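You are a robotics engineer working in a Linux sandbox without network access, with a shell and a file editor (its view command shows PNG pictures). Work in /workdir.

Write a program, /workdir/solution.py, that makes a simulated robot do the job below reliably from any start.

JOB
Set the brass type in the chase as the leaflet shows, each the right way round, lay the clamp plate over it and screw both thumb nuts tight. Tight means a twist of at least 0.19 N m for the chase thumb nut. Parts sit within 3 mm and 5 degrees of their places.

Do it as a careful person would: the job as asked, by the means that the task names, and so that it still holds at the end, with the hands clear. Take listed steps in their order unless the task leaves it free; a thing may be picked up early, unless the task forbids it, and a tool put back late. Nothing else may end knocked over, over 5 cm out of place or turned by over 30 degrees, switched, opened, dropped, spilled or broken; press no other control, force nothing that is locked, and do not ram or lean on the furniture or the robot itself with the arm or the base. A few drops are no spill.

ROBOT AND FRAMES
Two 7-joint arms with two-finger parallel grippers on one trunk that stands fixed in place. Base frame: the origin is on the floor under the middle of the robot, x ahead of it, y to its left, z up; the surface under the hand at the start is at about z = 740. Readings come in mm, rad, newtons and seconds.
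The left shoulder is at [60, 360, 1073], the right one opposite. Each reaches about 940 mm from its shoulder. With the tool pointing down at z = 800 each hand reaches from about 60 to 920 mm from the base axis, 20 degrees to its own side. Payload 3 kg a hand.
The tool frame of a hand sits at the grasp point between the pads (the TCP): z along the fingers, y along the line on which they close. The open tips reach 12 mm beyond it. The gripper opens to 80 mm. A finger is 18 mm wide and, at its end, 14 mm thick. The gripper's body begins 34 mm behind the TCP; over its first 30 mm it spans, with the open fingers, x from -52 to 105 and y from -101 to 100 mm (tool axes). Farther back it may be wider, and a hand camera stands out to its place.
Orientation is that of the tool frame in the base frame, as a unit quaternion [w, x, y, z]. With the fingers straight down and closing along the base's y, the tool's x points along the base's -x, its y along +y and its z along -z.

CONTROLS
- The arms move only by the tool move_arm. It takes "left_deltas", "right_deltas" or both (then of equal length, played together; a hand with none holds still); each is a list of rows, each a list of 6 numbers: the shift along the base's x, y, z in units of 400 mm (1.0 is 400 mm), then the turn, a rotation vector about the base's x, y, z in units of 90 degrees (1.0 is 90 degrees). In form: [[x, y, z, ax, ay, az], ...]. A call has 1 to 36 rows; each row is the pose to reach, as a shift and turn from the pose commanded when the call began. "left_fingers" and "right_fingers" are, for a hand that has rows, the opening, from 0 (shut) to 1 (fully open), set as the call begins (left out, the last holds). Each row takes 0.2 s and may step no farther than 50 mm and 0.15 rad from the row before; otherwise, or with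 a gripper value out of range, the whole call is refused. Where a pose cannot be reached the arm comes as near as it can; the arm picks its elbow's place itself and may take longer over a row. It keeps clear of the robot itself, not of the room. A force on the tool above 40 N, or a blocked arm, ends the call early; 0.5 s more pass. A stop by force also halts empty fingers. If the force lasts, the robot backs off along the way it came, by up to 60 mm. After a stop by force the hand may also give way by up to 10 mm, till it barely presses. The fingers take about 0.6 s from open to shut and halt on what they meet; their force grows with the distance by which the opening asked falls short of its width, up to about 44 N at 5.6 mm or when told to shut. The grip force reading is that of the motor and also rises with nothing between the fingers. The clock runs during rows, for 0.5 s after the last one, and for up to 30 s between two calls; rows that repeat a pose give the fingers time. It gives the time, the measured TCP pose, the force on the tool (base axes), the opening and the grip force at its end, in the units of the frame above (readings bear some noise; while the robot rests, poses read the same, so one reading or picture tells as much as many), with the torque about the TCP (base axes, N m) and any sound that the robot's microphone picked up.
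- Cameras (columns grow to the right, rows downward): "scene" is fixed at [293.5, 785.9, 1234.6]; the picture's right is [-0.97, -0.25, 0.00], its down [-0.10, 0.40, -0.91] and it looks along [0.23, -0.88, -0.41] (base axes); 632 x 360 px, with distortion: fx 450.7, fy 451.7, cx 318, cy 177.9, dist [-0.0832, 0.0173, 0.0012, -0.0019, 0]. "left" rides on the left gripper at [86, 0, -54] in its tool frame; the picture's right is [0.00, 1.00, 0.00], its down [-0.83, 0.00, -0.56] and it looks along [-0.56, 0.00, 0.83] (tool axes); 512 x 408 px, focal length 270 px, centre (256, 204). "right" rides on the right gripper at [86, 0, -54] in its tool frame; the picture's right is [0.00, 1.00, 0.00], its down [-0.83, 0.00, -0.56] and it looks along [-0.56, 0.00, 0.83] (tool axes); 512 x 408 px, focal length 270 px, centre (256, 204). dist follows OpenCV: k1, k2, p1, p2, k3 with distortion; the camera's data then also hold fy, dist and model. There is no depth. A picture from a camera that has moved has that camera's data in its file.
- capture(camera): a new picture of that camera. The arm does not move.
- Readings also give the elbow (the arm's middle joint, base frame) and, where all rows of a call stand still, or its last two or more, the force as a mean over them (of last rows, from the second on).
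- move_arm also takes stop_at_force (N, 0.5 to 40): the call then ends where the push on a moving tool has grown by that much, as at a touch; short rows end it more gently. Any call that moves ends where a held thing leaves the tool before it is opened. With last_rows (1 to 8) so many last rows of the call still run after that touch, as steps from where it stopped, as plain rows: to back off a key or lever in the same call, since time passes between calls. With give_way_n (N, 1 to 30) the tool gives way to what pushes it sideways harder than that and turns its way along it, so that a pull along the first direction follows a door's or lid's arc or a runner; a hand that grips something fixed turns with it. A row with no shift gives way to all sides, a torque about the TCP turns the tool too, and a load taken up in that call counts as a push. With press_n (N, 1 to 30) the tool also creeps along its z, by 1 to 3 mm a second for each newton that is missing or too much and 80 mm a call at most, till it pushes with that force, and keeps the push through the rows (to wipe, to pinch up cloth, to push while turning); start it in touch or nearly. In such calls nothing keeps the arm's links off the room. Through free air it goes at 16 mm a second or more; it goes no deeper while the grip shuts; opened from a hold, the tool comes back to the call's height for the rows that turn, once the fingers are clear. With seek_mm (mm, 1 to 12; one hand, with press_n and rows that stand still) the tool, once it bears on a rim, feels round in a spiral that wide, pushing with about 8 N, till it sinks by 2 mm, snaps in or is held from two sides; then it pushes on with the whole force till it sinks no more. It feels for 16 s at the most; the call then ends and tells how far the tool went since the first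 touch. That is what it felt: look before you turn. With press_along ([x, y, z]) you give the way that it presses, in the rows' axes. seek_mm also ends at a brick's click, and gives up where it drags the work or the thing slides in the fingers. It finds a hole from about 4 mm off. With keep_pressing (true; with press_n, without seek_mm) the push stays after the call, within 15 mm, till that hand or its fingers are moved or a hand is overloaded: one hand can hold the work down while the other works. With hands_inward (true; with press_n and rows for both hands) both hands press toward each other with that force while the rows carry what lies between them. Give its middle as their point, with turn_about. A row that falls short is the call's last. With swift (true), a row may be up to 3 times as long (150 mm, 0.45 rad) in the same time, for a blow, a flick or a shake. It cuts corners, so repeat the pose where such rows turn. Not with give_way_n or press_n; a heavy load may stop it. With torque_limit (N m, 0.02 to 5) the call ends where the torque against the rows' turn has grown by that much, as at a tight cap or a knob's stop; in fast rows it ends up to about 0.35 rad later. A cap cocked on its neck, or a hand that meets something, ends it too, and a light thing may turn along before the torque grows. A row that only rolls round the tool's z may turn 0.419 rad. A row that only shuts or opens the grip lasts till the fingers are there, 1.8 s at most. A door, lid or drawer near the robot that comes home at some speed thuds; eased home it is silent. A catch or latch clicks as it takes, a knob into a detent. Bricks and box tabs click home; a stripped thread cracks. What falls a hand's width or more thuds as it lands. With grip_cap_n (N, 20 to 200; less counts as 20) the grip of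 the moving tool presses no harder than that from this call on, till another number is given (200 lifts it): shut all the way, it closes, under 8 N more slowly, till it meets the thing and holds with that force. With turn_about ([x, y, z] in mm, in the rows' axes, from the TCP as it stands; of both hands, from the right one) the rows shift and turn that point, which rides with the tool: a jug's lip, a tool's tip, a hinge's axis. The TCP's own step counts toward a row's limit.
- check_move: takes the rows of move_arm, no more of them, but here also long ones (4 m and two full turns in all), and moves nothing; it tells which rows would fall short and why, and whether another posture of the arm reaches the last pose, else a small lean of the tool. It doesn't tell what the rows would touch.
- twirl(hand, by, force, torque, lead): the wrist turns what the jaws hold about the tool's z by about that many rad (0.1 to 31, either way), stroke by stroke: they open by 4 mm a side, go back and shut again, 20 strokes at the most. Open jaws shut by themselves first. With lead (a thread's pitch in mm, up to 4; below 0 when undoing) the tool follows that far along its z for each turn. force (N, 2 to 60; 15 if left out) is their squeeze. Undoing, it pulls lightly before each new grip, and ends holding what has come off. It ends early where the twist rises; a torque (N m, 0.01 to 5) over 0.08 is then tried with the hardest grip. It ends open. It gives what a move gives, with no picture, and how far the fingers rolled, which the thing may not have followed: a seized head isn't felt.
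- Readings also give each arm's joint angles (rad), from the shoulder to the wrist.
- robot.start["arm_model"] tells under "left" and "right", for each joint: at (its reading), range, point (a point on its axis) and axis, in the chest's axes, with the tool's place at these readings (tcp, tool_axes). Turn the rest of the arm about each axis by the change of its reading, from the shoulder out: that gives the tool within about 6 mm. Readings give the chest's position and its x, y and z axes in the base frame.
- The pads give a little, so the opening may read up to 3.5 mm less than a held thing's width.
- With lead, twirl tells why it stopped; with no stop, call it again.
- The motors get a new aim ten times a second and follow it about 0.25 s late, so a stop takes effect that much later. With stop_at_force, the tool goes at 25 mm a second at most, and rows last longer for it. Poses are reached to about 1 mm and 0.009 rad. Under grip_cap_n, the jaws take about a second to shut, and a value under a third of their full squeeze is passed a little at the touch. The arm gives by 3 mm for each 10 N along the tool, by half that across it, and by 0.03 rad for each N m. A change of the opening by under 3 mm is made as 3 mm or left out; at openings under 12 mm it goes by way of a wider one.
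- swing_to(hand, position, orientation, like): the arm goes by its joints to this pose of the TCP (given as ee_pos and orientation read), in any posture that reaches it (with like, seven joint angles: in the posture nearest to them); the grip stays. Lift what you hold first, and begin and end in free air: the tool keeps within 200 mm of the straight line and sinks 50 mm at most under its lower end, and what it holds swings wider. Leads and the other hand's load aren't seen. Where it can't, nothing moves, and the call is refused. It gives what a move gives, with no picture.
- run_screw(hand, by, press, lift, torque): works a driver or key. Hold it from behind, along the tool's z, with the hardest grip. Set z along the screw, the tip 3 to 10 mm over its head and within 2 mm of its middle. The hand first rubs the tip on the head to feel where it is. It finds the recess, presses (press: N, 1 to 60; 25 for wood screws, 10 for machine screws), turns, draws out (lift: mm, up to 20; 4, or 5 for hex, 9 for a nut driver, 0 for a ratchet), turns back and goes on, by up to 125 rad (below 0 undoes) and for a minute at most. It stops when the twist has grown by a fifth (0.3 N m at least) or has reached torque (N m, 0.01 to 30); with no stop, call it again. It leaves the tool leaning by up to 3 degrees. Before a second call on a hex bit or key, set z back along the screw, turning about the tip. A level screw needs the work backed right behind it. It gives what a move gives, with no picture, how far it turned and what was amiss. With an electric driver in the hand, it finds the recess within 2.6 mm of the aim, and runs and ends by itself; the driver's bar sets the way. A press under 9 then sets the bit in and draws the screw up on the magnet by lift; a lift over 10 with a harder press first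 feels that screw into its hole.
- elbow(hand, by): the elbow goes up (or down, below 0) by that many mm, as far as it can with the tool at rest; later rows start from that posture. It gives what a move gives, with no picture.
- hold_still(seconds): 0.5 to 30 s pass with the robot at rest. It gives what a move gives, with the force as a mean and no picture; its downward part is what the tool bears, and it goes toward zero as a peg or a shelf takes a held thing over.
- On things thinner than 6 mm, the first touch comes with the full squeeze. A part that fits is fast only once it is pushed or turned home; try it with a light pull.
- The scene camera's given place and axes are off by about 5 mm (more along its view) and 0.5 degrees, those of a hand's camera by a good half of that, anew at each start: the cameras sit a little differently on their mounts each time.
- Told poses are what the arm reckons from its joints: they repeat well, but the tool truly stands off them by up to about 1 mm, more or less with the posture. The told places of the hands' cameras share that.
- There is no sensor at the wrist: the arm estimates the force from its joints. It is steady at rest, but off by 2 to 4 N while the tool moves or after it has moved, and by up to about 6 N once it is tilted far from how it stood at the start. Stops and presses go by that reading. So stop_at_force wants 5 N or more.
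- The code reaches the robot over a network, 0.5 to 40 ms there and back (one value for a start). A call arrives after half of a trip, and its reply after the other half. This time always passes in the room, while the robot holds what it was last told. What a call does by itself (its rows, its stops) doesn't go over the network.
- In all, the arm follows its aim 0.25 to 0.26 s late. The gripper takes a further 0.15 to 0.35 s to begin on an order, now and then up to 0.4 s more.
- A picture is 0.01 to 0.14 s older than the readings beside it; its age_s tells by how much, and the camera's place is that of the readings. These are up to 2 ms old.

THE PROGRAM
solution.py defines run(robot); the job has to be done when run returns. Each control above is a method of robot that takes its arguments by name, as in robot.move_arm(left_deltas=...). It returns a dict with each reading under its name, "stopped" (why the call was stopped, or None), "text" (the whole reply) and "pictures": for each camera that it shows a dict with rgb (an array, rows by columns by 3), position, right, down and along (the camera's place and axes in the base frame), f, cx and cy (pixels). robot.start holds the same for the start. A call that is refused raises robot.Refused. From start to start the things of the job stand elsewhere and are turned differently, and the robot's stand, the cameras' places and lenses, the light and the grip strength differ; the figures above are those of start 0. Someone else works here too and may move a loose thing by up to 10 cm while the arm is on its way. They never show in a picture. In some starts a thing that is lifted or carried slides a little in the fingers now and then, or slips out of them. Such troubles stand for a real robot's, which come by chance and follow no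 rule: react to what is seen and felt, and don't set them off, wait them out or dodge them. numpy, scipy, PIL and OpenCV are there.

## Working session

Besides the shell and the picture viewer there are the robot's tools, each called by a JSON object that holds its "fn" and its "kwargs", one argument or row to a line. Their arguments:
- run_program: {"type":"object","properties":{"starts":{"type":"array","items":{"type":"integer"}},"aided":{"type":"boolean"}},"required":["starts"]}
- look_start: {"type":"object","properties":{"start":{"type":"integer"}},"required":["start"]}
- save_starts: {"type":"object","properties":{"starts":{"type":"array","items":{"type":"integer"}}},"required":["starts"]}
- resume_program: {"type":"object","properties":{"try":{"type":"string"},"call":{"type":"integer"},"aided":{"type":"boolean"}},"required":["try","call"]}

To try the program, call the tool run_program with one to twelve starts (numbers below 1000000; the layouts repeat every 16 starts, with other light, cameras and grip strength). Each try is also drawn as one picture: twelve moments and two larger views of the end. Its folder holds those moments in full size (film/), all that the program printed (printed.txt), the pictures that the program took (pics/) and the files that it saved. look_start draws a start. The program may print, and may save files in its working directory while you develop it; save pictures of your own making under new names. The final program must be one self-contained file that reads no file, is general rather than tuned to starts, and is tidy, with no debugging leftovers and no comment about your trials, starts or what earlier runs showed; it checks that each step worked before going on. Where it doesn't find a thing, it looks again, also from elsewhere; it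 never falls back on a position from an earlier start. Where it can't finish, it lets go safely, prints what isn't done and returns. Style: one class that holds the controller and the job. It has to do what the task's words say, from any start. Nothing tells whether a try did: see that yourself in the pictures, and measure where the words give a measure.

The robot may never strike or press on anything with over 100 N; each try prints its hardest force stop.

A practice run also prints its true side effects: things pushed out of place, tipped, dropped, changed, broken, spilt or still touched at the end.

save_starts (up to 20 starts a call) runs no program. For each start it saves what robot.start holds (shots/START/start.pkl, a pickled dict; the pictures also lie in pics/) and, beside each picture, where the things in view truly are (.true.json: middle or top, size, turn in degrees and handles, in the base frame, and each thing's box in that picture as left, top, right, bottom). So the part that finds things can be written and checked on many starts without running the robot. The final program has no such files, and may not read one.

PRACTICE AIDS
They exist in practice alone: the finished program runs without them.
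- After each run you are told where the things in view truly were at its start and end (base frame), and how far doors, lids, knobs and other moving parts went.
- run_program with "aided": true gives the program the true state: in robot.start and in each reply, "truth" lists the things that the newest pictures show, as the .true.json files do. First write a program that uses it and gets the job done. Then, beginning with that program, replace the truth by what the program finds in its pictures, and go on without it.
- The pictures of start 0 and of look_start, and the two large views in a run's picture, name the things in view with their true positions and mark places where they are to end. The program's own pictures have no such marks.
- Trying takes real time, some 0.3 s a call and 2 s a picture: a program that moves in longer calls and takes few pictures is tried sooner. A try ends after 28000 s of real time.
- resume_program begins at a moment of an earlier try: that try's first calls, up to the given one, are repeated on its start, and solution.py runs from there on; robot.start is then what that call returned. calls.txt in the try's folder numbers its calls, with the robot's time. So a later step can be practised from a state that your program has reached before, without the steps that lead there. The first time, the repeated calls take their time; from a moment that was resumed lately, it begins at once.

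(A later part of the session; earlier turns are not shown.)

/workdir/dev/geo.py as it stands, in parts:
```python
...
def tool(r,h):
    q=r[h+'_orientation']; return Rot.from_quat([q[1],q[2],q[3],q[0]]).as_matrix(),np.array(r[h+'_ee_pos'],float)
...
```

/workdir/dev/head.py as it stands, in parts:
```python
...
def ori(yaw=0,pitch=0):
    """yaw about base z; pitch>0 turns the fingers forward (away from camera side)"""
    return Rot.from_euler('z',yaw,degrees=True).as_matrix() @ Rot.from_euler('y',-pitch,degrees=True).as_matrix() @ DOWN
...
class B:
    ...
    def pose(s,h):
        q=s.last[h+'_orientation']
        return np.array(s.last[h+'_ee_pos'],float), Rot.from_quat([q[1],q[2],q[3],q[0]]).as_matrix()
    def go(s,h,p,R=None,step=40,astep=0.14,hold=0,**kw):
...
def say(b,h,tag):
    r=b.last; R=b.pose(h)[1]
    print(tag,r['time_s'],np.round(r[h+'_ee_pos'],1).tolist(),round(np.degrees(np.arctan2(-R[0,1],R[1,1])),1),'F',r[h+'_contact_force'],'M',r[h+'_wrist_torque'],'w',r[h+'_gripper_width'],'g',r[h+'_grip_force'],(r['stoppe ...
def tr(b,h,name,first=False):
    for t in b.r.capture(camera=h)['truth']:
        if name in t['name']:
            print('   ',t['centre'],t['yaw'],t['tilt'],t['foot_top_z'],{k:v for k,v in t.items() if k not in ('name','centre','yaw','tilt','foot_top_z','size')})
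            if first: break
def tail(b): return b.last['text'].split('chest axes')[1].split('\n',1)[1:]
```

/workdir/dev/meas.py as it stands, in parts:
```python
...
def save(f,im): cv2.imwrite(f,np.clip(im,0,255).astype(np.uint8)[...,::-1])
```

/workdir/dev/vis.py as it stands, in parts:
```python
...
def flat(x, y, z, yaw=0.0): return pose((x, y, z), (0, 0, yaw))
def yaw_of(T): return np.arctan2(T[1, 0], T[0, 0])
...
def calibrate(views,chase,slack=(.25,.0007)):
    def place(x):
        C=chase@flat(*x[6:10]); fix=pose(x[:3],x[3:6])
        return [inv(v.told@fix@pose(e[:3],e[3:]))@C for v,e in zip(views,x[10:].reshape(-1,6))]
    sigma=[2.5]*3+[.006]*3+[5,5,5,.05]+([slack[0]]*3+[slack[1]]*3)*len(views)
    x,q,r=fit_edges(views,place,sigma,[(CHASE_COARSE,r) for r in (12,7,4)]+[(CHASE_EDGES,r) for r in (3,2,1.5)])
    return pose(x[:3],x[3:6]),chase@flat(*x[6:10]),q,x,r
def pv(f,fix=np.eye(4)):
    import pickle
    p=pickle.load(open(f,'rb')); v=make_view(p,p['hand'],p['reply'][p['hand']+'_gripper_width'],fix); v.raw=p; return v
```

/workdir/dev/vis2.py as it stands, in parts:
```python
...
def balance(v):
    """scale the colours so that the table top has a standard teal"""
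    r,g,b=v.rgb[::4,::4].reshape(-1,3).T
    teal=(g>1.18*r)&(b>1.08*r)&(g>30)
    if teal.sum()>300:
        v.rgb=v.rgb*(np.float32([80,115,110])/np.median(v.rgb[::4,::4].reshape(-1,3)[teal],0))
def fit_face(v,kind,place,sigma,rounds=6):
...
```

```bash
cd /workdir; tail -3 runs/011_start1/calls.txt; cp dev/head.py solution.py; cat >> solution.py <<'E'
def run(robot):
    b=B(robot); h='right'; q=np.array([590,22.]); z=776
    for tq in (.25,.25,.3,.35,.45,.6,1.0):
        b.last=robot.twirl(hand=h,by=1.3,lead=1.0,torque=tq); b.cmd[h]=b.pose(h)
        say(b,h,f'tw{tq}'); print(b.last['stopped'],tail(b)); tr(b,h,'nut',1)
        b.go(h,[*q,z],ori(127),hold=1)
    b.go(h,[*q,z],fingers=0); say(b,h,'shut')
    for a in (125,123,121,118,115,110,100,90,80):
        b.go(h,[*q,z],ori(a),hold=1); say(b,h,'turn'); print(tail(b)); tr(b,h,'nut',1)
E
```

```text
260 546.7 s twirl
261 546.7 s capture
262 548.0 s move_arm
```

{"fn": "resume_program", "kwargs": {
  "try": "011_start1",
  "call": 262,
  "aided": true
}}

```text
start 1: the program ran to its end; ended at 641 s after 40 calls; force stops 0; side effects: gs chase nut0 is still touched; picture: runs/012_start1/film.png
truly, at the start (base frame, mm): sprig die middle [587.0, -245.0, 752.0], turned -54.0 degrees; letter t type middle [540.0, 386.0, 752.0], turned -71.0 degrees; letter e type middle [338.0, -56.0, 752.0], turned 95.0 degrees; letter a type middle [616.0, 259.0, 752.0], turned 53.0 degrees; tea character type middle [744.0, 397.0, 752.0], turned 116.0 degrees; clamp plate middle [710.0, 140.0, 761.0], turned -90.0 degrees; chase thumb nut middle [619.0, -52.0, 745.0], turned 160.0 degrees; chase thumb nut middle [616.0, -117.0, 745.0], turned -127.0 degrees; letter n type middle [550.0, -80.0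, 752.0], turned -94.0 degrees; letter s type middle [550.0, 280.0, 752.0], turned -76.0 degrees; type chase middle [590.0, 100.0, 754.0], turned -90.0 degrees
truly, at the end (base frame, mm): sprig die middle [590.0, 59.0, 762.0], turned -90.0 degrees; letter t type middle [591.0, 81.0, 762.0], turned -90.0 degrees; letter e type middle [591.0, 99.0, 762.0], turned -90.0 degrees; letter a type middle [590.0, 119.0, 762.0], turned -90.0 degrees; tea character type middle [591.0, 142.0, 762.0], turned -90.0 degrees; clamp plate middle [591.0, 100.0, 759.0], turned -90.0 degrees; chase thumb nut middle [590.0, 22.0, 768.0], turned 139.0 degrees; type chase middle [590.0, 100.0, 754.0], turned -90.0 degrees; letter s type middle [550.0, 280.0, 752.0], turned -76.0 degrees; leaflet middle [941.0, 153.0, 873.0], turned -99.0 degrees
[0.27, -0.26, -0.01] w 39.0 g 0.1 
None ['fingers rolled: 1.292\nstrokes: 2']
    [590.0, 22.0, 768.0] 151.0 0 [762.0, 773.0] {}
tw0.3 584.0 [590.5, 21.8, 775.6] 52.3 F [1.0, -0.2, 0.3] M [-0.02, 0.08, 0.1] w 39.0 g 0.0 
None ['fingers rolled: 1.292\nstrokes: 2']
    [591.0, 22.0, 768.0] 151.0 0 [762.0, 773.0] {}
tw0.35 595.1 [590.2, 21.8, 776.7] 52.6 F [0.4, -0.3, 0.0] M [-0.02, 0.04, 0.02] w 39.0 g 0.1 
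None ['fingers rolled: 1.292\nstrokes: 2']
    [590.0, 22.0, 768.0] 150.0 0 [762.0, 773.0] {}
tw0.45 606.8 [590.3, 21.8, 776.0] 52.5 F [-1.0, -0.2, -1.1] M [0.02, -0.08, 0.06] w 39.0 g 0.0 
None ['fingers rolled: 1.292\nstrokes: 2']
    [590.0, 22.0, 768.0] 150.0 0 [762.0, 773.0] {}
tw0.6 617.4 [590.1, 21.8, 776.1] 52.5 F [-0.9, -1.3, -0.4] M [0.16, -0.11, -0.04] w 39.0 g 0.2 
None ['fingers rolled: 1.292\nstrokes: 2']
    [590.0, 22.0, 768.0] 150.0 0 [762.0, 773.0] {}
tw1.0 627.9 [590.1, 21.6, 775.7] 52.5 F [1.5, -0.6, -1.1] M [0.07, 0.04, 0.13] w 39.3 g 0.1 
None ['fingers rolled: 1.292\nstrokes: 2']
    [590.0, 22.0, 768.0] 149.0 0 [762.0, 773.0] {}
shut 632.1 [589.6, 22.2, 776.0] 126.9 F [-2.5, 0.1, -0.4] M [-0.22, 0.06, 0.01] w 24.7 g 41.0 
turn 633.1 [589.5, 22.2, 776.0] 125.7 F [-2.7, -0.8, 0.3] M [-0.13, -0.16, 0.32] w 24.7 g 41.2 
[]
    [590.0, 22.0, 768.0] 148.0 0 [762.0, 773.0] {}
turn 634.0 [589.5, 22.3, 776.0] 123.6 F [2.0, 1.2, -1.9] M [-0.27, 0.23, 0.36] w 24.7 g 41.2 
[]
    [590.0, 22.0, 768.0] 147.0 0 [762.0, 773.0] {}
turn 635.0 [589.4, 22.3, 776.0] 121.8 F [-1.1, 0.3, -1.6] M [-0.19, 0.24, 0.19] w 24.7 g 40.8 
[]
    [590.0, 22.0, 768.0] 146.0 0 [762.0, 773.0] {}
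turn 636.0 [589.4, 22.4, 776.0] 118.8 F [-1.6, -1.2, -1.3] M [0.09, -0.29, 0.17] w 25.0 g 40.7 
[]
    [590.0, 22.0, 768.0] 145.0 0 [762.0, 773.0] {}
turn 636.9 [589.4, 22.4, 776.0] 115.5 F [0.7, 2.8, -1.0] M [-0.1, 0.34, 0.19] w 25.0 g 40.9 
[]
    [590.0, 22.0, 768.0] 145.0 0 [762.0, 773.0] {}
turn 637.9 [589.7, 21.9, 776.0] 110.2 F [0.7, 0.7, -1.8] M [-0.11, 0.34, 0.06] w 25.0 g 40.9 
[]
    [590.0, 22.0, 768.0] 145.0 0 [762.0, 773.0] {}
turn 639.0 [589.7, 22.2, 776.1] 100.4 F [2.1, -0.9, -0.1] M [0.19, -0.19, 0.19] w 24.4 g 41.0 
[]
    [590.0, 22.0, 768.0] 145.0 0 [762.0, 773.0] {}
turn 640.2 [589.7, 22.3, 776.1] 90.8 F [3.8, -0.4, 0.4] M [0.31, -0.01, 0.51] w 24.4 g 40.5 
[]
    [590.0, 22.0, 768.0] 140.0 0 [762.0, 773.0] {}
turn 641.3 [589.7, 21.8, 775.8] 80.6 F [-0.8, -0.4, 1.4] M [0.13, 0.17, 0.35] w 25.0 g 40.9 
[]
    [590.0, 22.0, 768.0] 139.0 0 [762.0, 773.0] {}
```

```bash
cd /workdir; head -8 runs/012_start1/printed.txt | cut -c1-220; ls runs/012_start1 runs/012_start1/film | head -40
```

```text
tw0.25 561.8 [589.7, 22.0, 776.4] 101.3 F [0.8, -0.8, -1.4] M [-0.03, 0.08, 0.23] w 39.8 g 0.0 the twist at the wrist rose to the torque asked fo
the twist at the wrist rose to the torque asked for ['fingers rolled: 0.367\nstrokes: 2\nstopped: the twist at the wrist rose to the torque asked for']
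    [590.0, 22.0, 768.0] 151.0 0 [762.0, 773.0] {}
tw0.25 572.3 [589.9, 21.6, 776.5] 52.8 F [-2.3, -2.1, -1.9] M [0.27, -0.26, -0.01] w 39.0 g 0.1 
None ['fingers rolled: 1.292\nstrokes: 2']
    [590.0, 22.0, 768.0] 151.0 0 [762.0, 773.0] {}
tw0.3 584.0 [590.5, 21.8, 775.6] 52.3 F [1.0, -0.2, 0.3] M [-0.02, 0.08, 0.1] w 39.0 g 0.0 
None ['fingers rolled: 1.292\nstrokes: 2']
runs/012_start1:
calls.txt
film
film.png
pics
printed.txt
solution.py

runs/012_start1/film:
00_268s.png
01_288s.png
02_330s.png
03_350s.png
04_371s.png
05_413s.png
06_437s.png
07_497s.png
08_528s.png
09_562s.png
10_628s.png
11_641s.png
```

View /workdir/runs/012_start1/film.png

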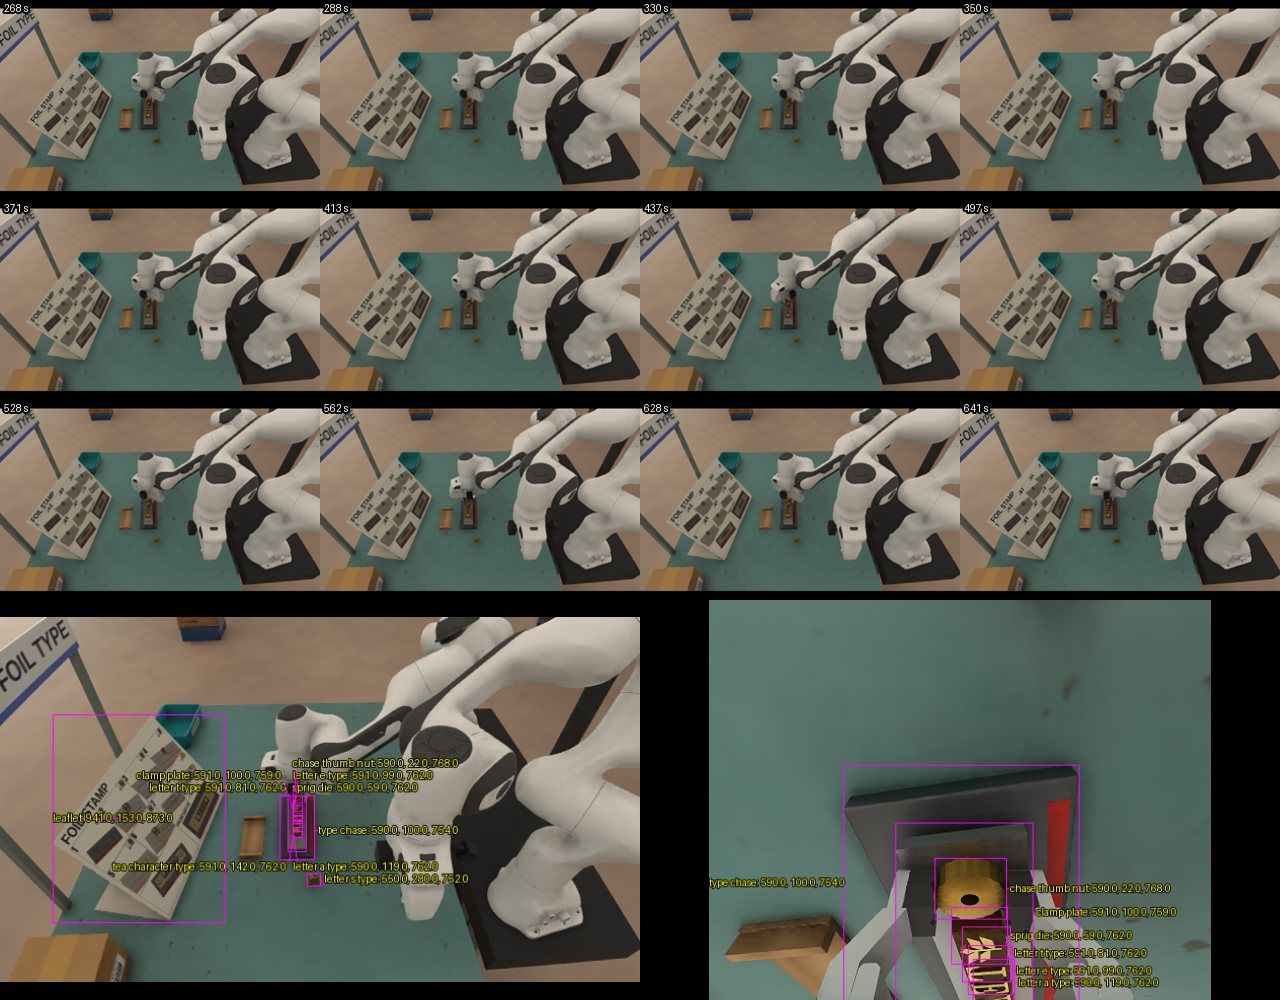

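```bash
cd /workdir; cp dev/head.py solution.py; cat >> solution.py <<'E'
def ny(b,h):
    return [t['yaw'] for t in b.r.capture(camera=h)['truth'] if 'nut' in t['name']][0]
def run(robot):
    b=B(robot); h='right'; q=np.array([590,22.]); z=775.5
    for s in range(4):
        b.go(h,[*q,z],ori(127),hold=1)
        b.go(h,[*q,z],fingers=0); out=[]
        for a in (range(127,54,-3) if s==0 else range(127,54,-6)):
            b.go(h,[*q,z],ori(a),hold=1); out.append(f"{a}:{ny(b,h):.0f}/{b.last[h+'_wrist_torque'][2]}/{b.last[h+'_gripper_width']}")
            if tail(b): out.append(str(tail(b)))
        print(' '.join(out))
        b.go(h,[*q,z],fingers=.44); print('open',ny(b,h),b.last[h+'_wrist_torque'])
    b.go(h,[*q,z+30])
E
```

```text
(no output)
```

{"fn": "resume_program", "kwargs": {
  "try": "011_start1",
  "call": 259,
  "aided": true
}}

```text
start 1: the program ran to its end; ended at 610 s after 145 calls; force stops 0; side effects: none; picture: runs/013_start1/film.png
truly, at the start (base frame, mm): sprig die middle [587.0, -245.0, 752.0], turned -54.0 degrees; letter t type middle [540.0, 386.0, 752.0], turned -71.0 degrees; letter e type middle [338.0, -56.0, 752.0], turned 95.0 degrees; letter a type middle [616.0, 259.0, 752.0], turned 53.0 degrees; tea character type middle [744.0, 397.0, 752.0], turned 116.0 degrees; clamp plate middle [710.0, 140.0, 761.0], turned -90.0 degrees; chase thumb nut middle [619.0, -52.0, 745.0], turned 160.0 degrees; chase thumb nut middle [616.0, -117.0, 745.0], turned -127.0 degrees; letter n type middle [550.0, -80.0, 752.0], turned -94.0 degrees; letter s type middle [550.0, 280.0, 752.0], turned -76.0 degrees; type chase middle [590.0, 100.0, 754.0], turned -90.0 degrees
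truly, at the end (base frame, mm): sprig die middle [590.0, 59.0, 762.0], turned -90.0 degrees; letter t type middle [590.0, 81.0, 762.0], turned -90.0 degrees; letter e type middle [590.0, 99.0, 762.0], turned -90.0 degrees; letter a type middle [590.0, 119.0, 762.0], turned -90.0 degrees; tea character type middle [591.0, 142.0, 762.0], turned -90.0 degrees; clamp plate middle [591.0, 100.0, 759.0], turned -90.0 degrees; chase thumb nut middle [590.0, 22.0, 768.0], turned 133.0 degrees; chase thumb nut middle [616.0, -117.0, 745.0], turned -127.0 degrees; type chase middle [590.0, 100.0, 754.0], turned -90.0 degrees; letter s type middle [550.0, 280.0, 752.0], turned -76.0 degrees; leaflet middle [941.0, 153.0, 873.0], turned -99.0 degrees
127:-179/-0.03/24.7 124:178/-0.03/24.7 121:174/0.01/24.7 118:171/0.03/24.7 115:168/-0.01/24.7 112:166/0.17/24.7 109:163/0.06/24.7 106:160/0.09/24.7 103:157/0.1/24.7 100:154/0.2/24.7 97:151/0.12/24.7 94:149/0.18/24.7 91:146/0.24/25.0 88:146/0.4/25.0 85:146/0.23/25.0 82:146/0.22/25.0 79:146/0.26/24.7 76:146/0.07/24.7 73:146/0.2/24.4 70:145/0.27/24.4 67:145/0.52/24.4 64:143/0.6/24.4 61:141/0.64/24.4 58:140/0.46/24.7 55:140/0.59/24.7
open 140.0 [0.04, -0.06, 0.16]
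127:140/0.1/24.4 121:139/0.41/24.4 115:139/0.46/24.7 109:139/0.38/25.0 103:139/0.27/24.7 97:139/0.19/24.4 91:139/0.36/24.4 85:138/0.56/24.7 79:138/0.28/25.0 73:138/0.09/25.0 67:138/0.18/24.7 61:138/0.31/24.4 55:137/0.4/24.7
open 137.0 [0.07, 0.12, 0.06]
127:137/-0.1/24.7 121:137/0.41/24.4 115:137/0.41/24.7 109:137/0.33/25.0 103:136/0.22/25.0 97:136/-0.04/24.7 91:136/0.28/24.4 85:136/0.42/24.7 79:136/0.45/25.0 73:136/0.2/25.0 67:135/0.07/24.7 61:135/0.31/24.4 55:135/0.52/24.4
open 135.0 [-0.03, -0.06, -0.01]
127:135/0.02/24.7 121:135/0.19/24.4 115:135/0.5/24.4 109:134/0.3/25.0 103:134/0.07/25.0 97:134/0.07/24.7 91:134/0.11/24.4 85:134/0.45/24.4 79:133/0.29/24.7 73:133/0.26/25.0 67:133/0.15/24.7 61:133/0.03/24.4 55:133/0.28/24.4
open 133.0 [0.0, -0.12, -0.06]
```

```bash
cd /workdir; python3 - <<'E'
from PIL import Image
M=Image.new('RGB',(5*320,3*340))
for i,k in enumerate(['sprig','T','E','A','tea']):
    for j,s in enumerate(['3shut','5over','6low']):
        m=Image.open(f'runs/008_start1/{k}_{s}.png').crop((206,245,313,358)).resize((320,340),Image.BICUBIC)
        M.paste(m.point(lambda v:255*(v/255)**.7),(i*320,j*340))
M.save('/tmp/m.png')
E
```

```text
(no output)
```

View /tmp/m.png

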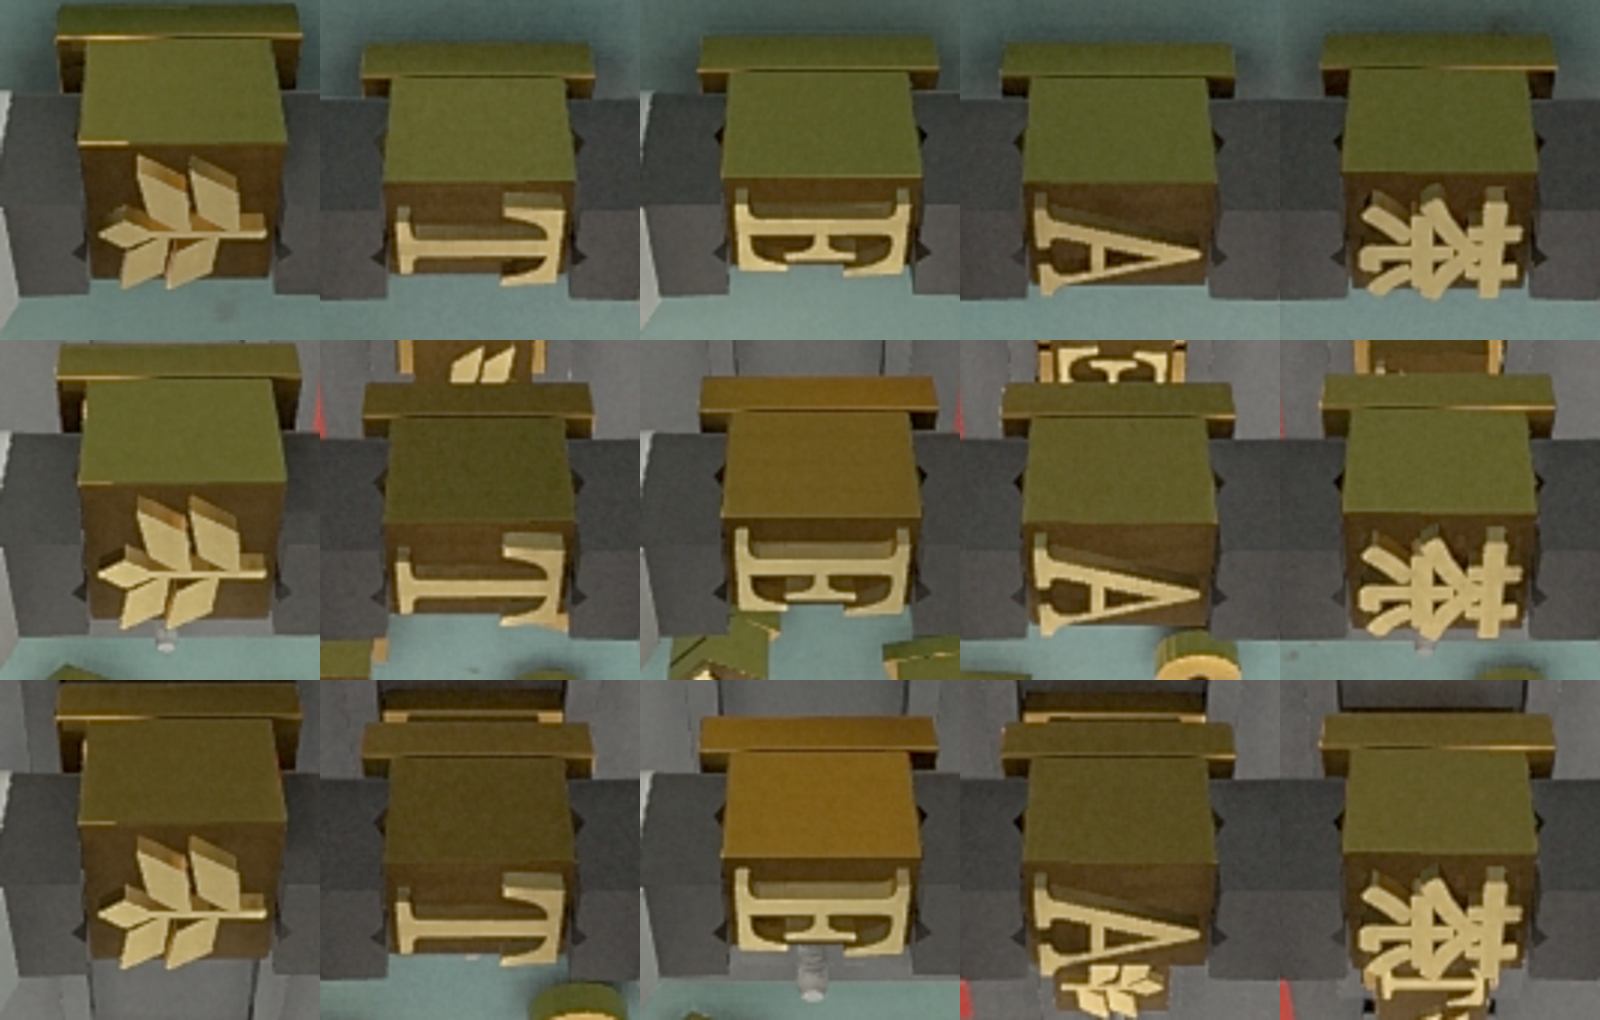

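```bash
cd /workdir; cat > dev/t2.py <<'E'
import sys,glob; sys.path.insert(0,'dev')
from vis2 import *
np.set_printoptions(precision=2,suppress=True,linewidth=200)
run='runs/008_start1'; FIX={};CH={}
for h in ('left','right'):
    V=[pv(f) for f in sorted(glob.glob(f'{run}/{h}_cal*.pkl'))]
    FIX[h],CH[h],q,x,r=calibrate(V,flat(590,100,740,-np.pi/2)); print(h,q,x[:6],CH[h][:3,3],np.degrees(yaw_of(CH[h])))
def foot(w):
    rows=[]; B=(-.3,-.3,1)
    for s in (-1,1):
        for y in np.linspace(-13,13,27): rows.append([s*w/2,y,0,0,1,0,s*.01,0,-1,*B,s,0])
        for t in (-1,1):
            for z in np.linspace(1,5,8): rows.append([s*w/2,t*15,z,0,0,1,0,t,0,*B,s,0])
    return np.array(rows)
for k,h in dict(sprig='right',T='left',E='right',A='left',tea='left').items():
  for ch in ((1,0,0),(.4,0,.6),(0,0,1)):
    print(k,ch)
    for s in ['3shut','4up','5over','6low']:
        v=pv(f'{run}/{k}_{s}.pkl',FIX[h]); balance(v); v.free[:]=1
        v.rgb[...,0]=v.rgb@np.float32(ch)
        sg=1 if h=='right' else -1
        held=pose((-2*-sg*-1*-1,0,19))@pose(turn=(np.pi,0,0))@flat(0,0,0,0 if h=='right' else np.pi)
        held[0,3]=2*sg
        M=inv(v.eye)@v.tool@held
        c=pose((0,0,19))
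        d,sc=fit_face(v,k,lambda d:M@c@pose(d[:3],d[3:])@inv(c),[3,2,3,.01,.15,.01],12)
        print('   ',s,round(sc,3),d[:3],np.degrees(d[3:]))
E
python3 dev/t2.py
```

```text
left 0.8786857624262847 [-1.53  0.64 -1.65 -0.    0.   -0.  ] [589.78  99.85 739.28] -90.06165492145244
right 0.8903115663679044 [-2.69  2.42 -0.95 -0.   -0.01  0.  ] [589.65  99.01 741.14] -89.91550250054271
sprig (1, 0, 0)
    3shut 0.819 [ 1.21 -0.02  1.57] [0.45 3.46 0.07]
    4up 0.786 [ 1.2  -0.05  1.49] [0.26 4.02 0.19]
    5over 0.831 [ 1.32 -0.06  1.69] [0.34 2.62 0.15]
    6low 0.841 [ 1.35 -0.05  1.71] [0.49 2.37 0.21]
sprig (0.4, 0, 0.6)
    3shut 0.679 [ 1.81 -0.06  1.66] [0.55 0.23 0.74]
    4up 0.62 [ 1.92 -0.08  1.59] [ 0.47 -0.17  0.88]
    5over 0.691 [ 1.63 -0.09  1.62] [0.36 1.4  0.82]
    6low 0.707 [ 1.72 -0.06  1.72] [0.59 1.98 0.77]
sprig (0, 0, 1)
    3shut 0.565 [ 1.5  -0.07  1.17] [ 1.13 -3.6   0.92]
    4up 0.57 [ 1.9  -0.06  1.4 ] [ 1.15 -3.69  1.05]
    5over 0.538 [ 1.29 -0.14  1.13] [ 0.65 -1.68  1.22]
    6low 0.54 [ 1.4  -0.11  1.22] [ 0.73 -0.83  1.2 ]
T (1, 0, 0)
    3shut 0.944 [-0.09 -0.11 -0.86] [-0.17 -0.59 -0.14]
    4up 0.944 [-0.13 -0.11 -0.84] [-0.18 -0.52 -0.16]
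    5over 0.904 [ 0.38 -0.15 -1.1 ] [-0.15 -1.14 -0.15]
    6low 0.931 [ 0.23 -0.14 -1.02] [-0.14 -0.91 -0.07]
T (0.4, 0, 0.6)
    3shut 0.88 [-0.08 -0.09 -0.87] [-0.05 -0.37 -0.11]
    4up 0.904 [-0.06 -0.09 -0.89] [-0.08 -0.3  -0.12]
    5over 0.841 [ 0.26 -0.12 -1.05] [-0.08 -0.65 -0.08]
    6low 0.866 [ 0.19 -0.1  -1.  ] [ 0.08 -0.72  0.  ]
T (0, 0, 1)
    3shut 0.792 [ 0.05 -0.08 -0.97] [-0.    0.06 -0.1 ]
    4up 0.851 [ 0.01 -0.07 -0.94] [ 0.02 -0.04 -0.11]
    5over 0.765 [ 0.28 -0.1  -1.09] [ 0.   -0.03  0.  ]
    6low 0.78 [ 0.39 -0.08 -1.14] [ 0.15 -0.36 -0.03]
E (1, 0, 0)
    3shut 0.273 [ 2.89 -0.15  2.04] [-0.53 -7.94 -0.03]
    4up 0.212 [ 2.98 -0.18  2.02] [-0.59 -7.14 -0.22]
    5over 0.187 [ 2.99 -0.13  1.79] [-0.25 -2.75 -0.19]
    6low 0.192 [ 2.93 -0.14  1.74] [-0.22 -2.68 -0.24]
E (0.4, 0, 0.6)
    3shut 0.122 [ 2.84 -0.18  1.83] [-0.26 -4.91 -0.24]
    4up 0.099 [ 2.85 -0.19  1.75] [-0.52 -3.74 -0.36]
    5over 0.172 [ 2.73 -0.14  1.62] [-0.25 -2.59 -0.2 ]
    6low 0.173 [ 2.66 -0.15  1.57] [-0.25 -2.54 -0.2 ]
E (0, 0, 1)
    3shut 0.086 [ 2.67 -0.17  1.63] [-0.17 -3.15 -0.26]
    4up 0.087 [ 2.75 -0.17  1.65] [-0.19 -2.79 -0.34]
    5over 0.157 [ 2.36 -0.14  1.4 ] [-0.22 -2.32 -0.19]
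    6low 0.157 [ 2.36 -0.14  1.39] [-0.21 -2.32 -0.18]
A (1, 0, 0)
    3shut 0.929 [-0.4  -0.06  0.13] [ 0.27  0.23 -0.2 ]
    4up 0.94 [-0.34 -0.07  0.1 ] [ 0.3   0.12 -0.15]
    5over 0.94 [ 0.24 -0.15 -0.23] [ 0.22 -0.44 -0.04]
    6low 0.954 [ 0.06 -0.15 -0.13] [ 0.13 -0.23 -0.19]
A (0.4, 0, 0.6)
    3shut 0.854 [-0.29 -0.03  0.04] [ 0.39  0.62 -0.06]
    4up 0.881 [-0.07 -0.06 -0.07] [ 0.34  0.31 -0.02]
    5over 0.865 [ 0.41 -0.14 -0.35] [ 0.31 -0.16  0.07]
    6low 0.925 [ 0.34 -0.16 -0.3 ] [ 0.16 -0.29 -0.12]
A (0, 0, 1)
    3shut 0.769 [-0.15 -0.01 -0.07] [ 0.45  0.96 -0.01]
    4up 0.809 [-0.26 -0.02  0.01] [0.44 0.78 0.09]
    5over 0.781 [ 0.41 -0.11 -0.37] [0.41 0.26 0.11]
    6low 0.89 [ 0.47 -0.16 -0.38] [ 0.19 -0.25 -0.04]
tea (1, 0, 0)
    3shut 0.918 [ 0.59 -0.15 -0.72] [ 0.14 -0.34  0.04]
    4up 0.904 [ 0.65 -0.16 -0.76] [ 0.12 -0.34 -0.02]
    5over 0.925 [ 0.7  -0.19 -0.78] [ 0.13 -0.44 -0.03]
    6low 0.875 [ 0.55 -0.18 -0.75] [0.11 0.15 0.03]
tea (0.4, 0, 0.6)
    3shut 0.799 [ 0.67 -0.13 -0.86] [0.1  0.33 0.21]
    4up 0.768 [ 0.56 -0.13 -0.82] [0.06 0.67 0.2 ]
    5over 0.846 [ 0.47 -0.18 -0.69] [ 0.1  -0.02  0.07]
    6low 0.849 [ 0.44 -0.18 -0.7 ] [0.05 0.25 0.09]
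tea (0, 0, 1)
    3shut 0.68 [ 0.69 -0.09 -0.98] [0.   1.21 0.44]
    4up 0.646 [ 0.71 -0.09 -1.02] [-0.01  1.61  0.46]
    5over 0.751 [ 0.84 -0.14 -0.97] [0.07 0.42 0.25]
    6low 0.816 [ 0.65 -0.17 -0.83] [-0.    0.26  0.11]
```

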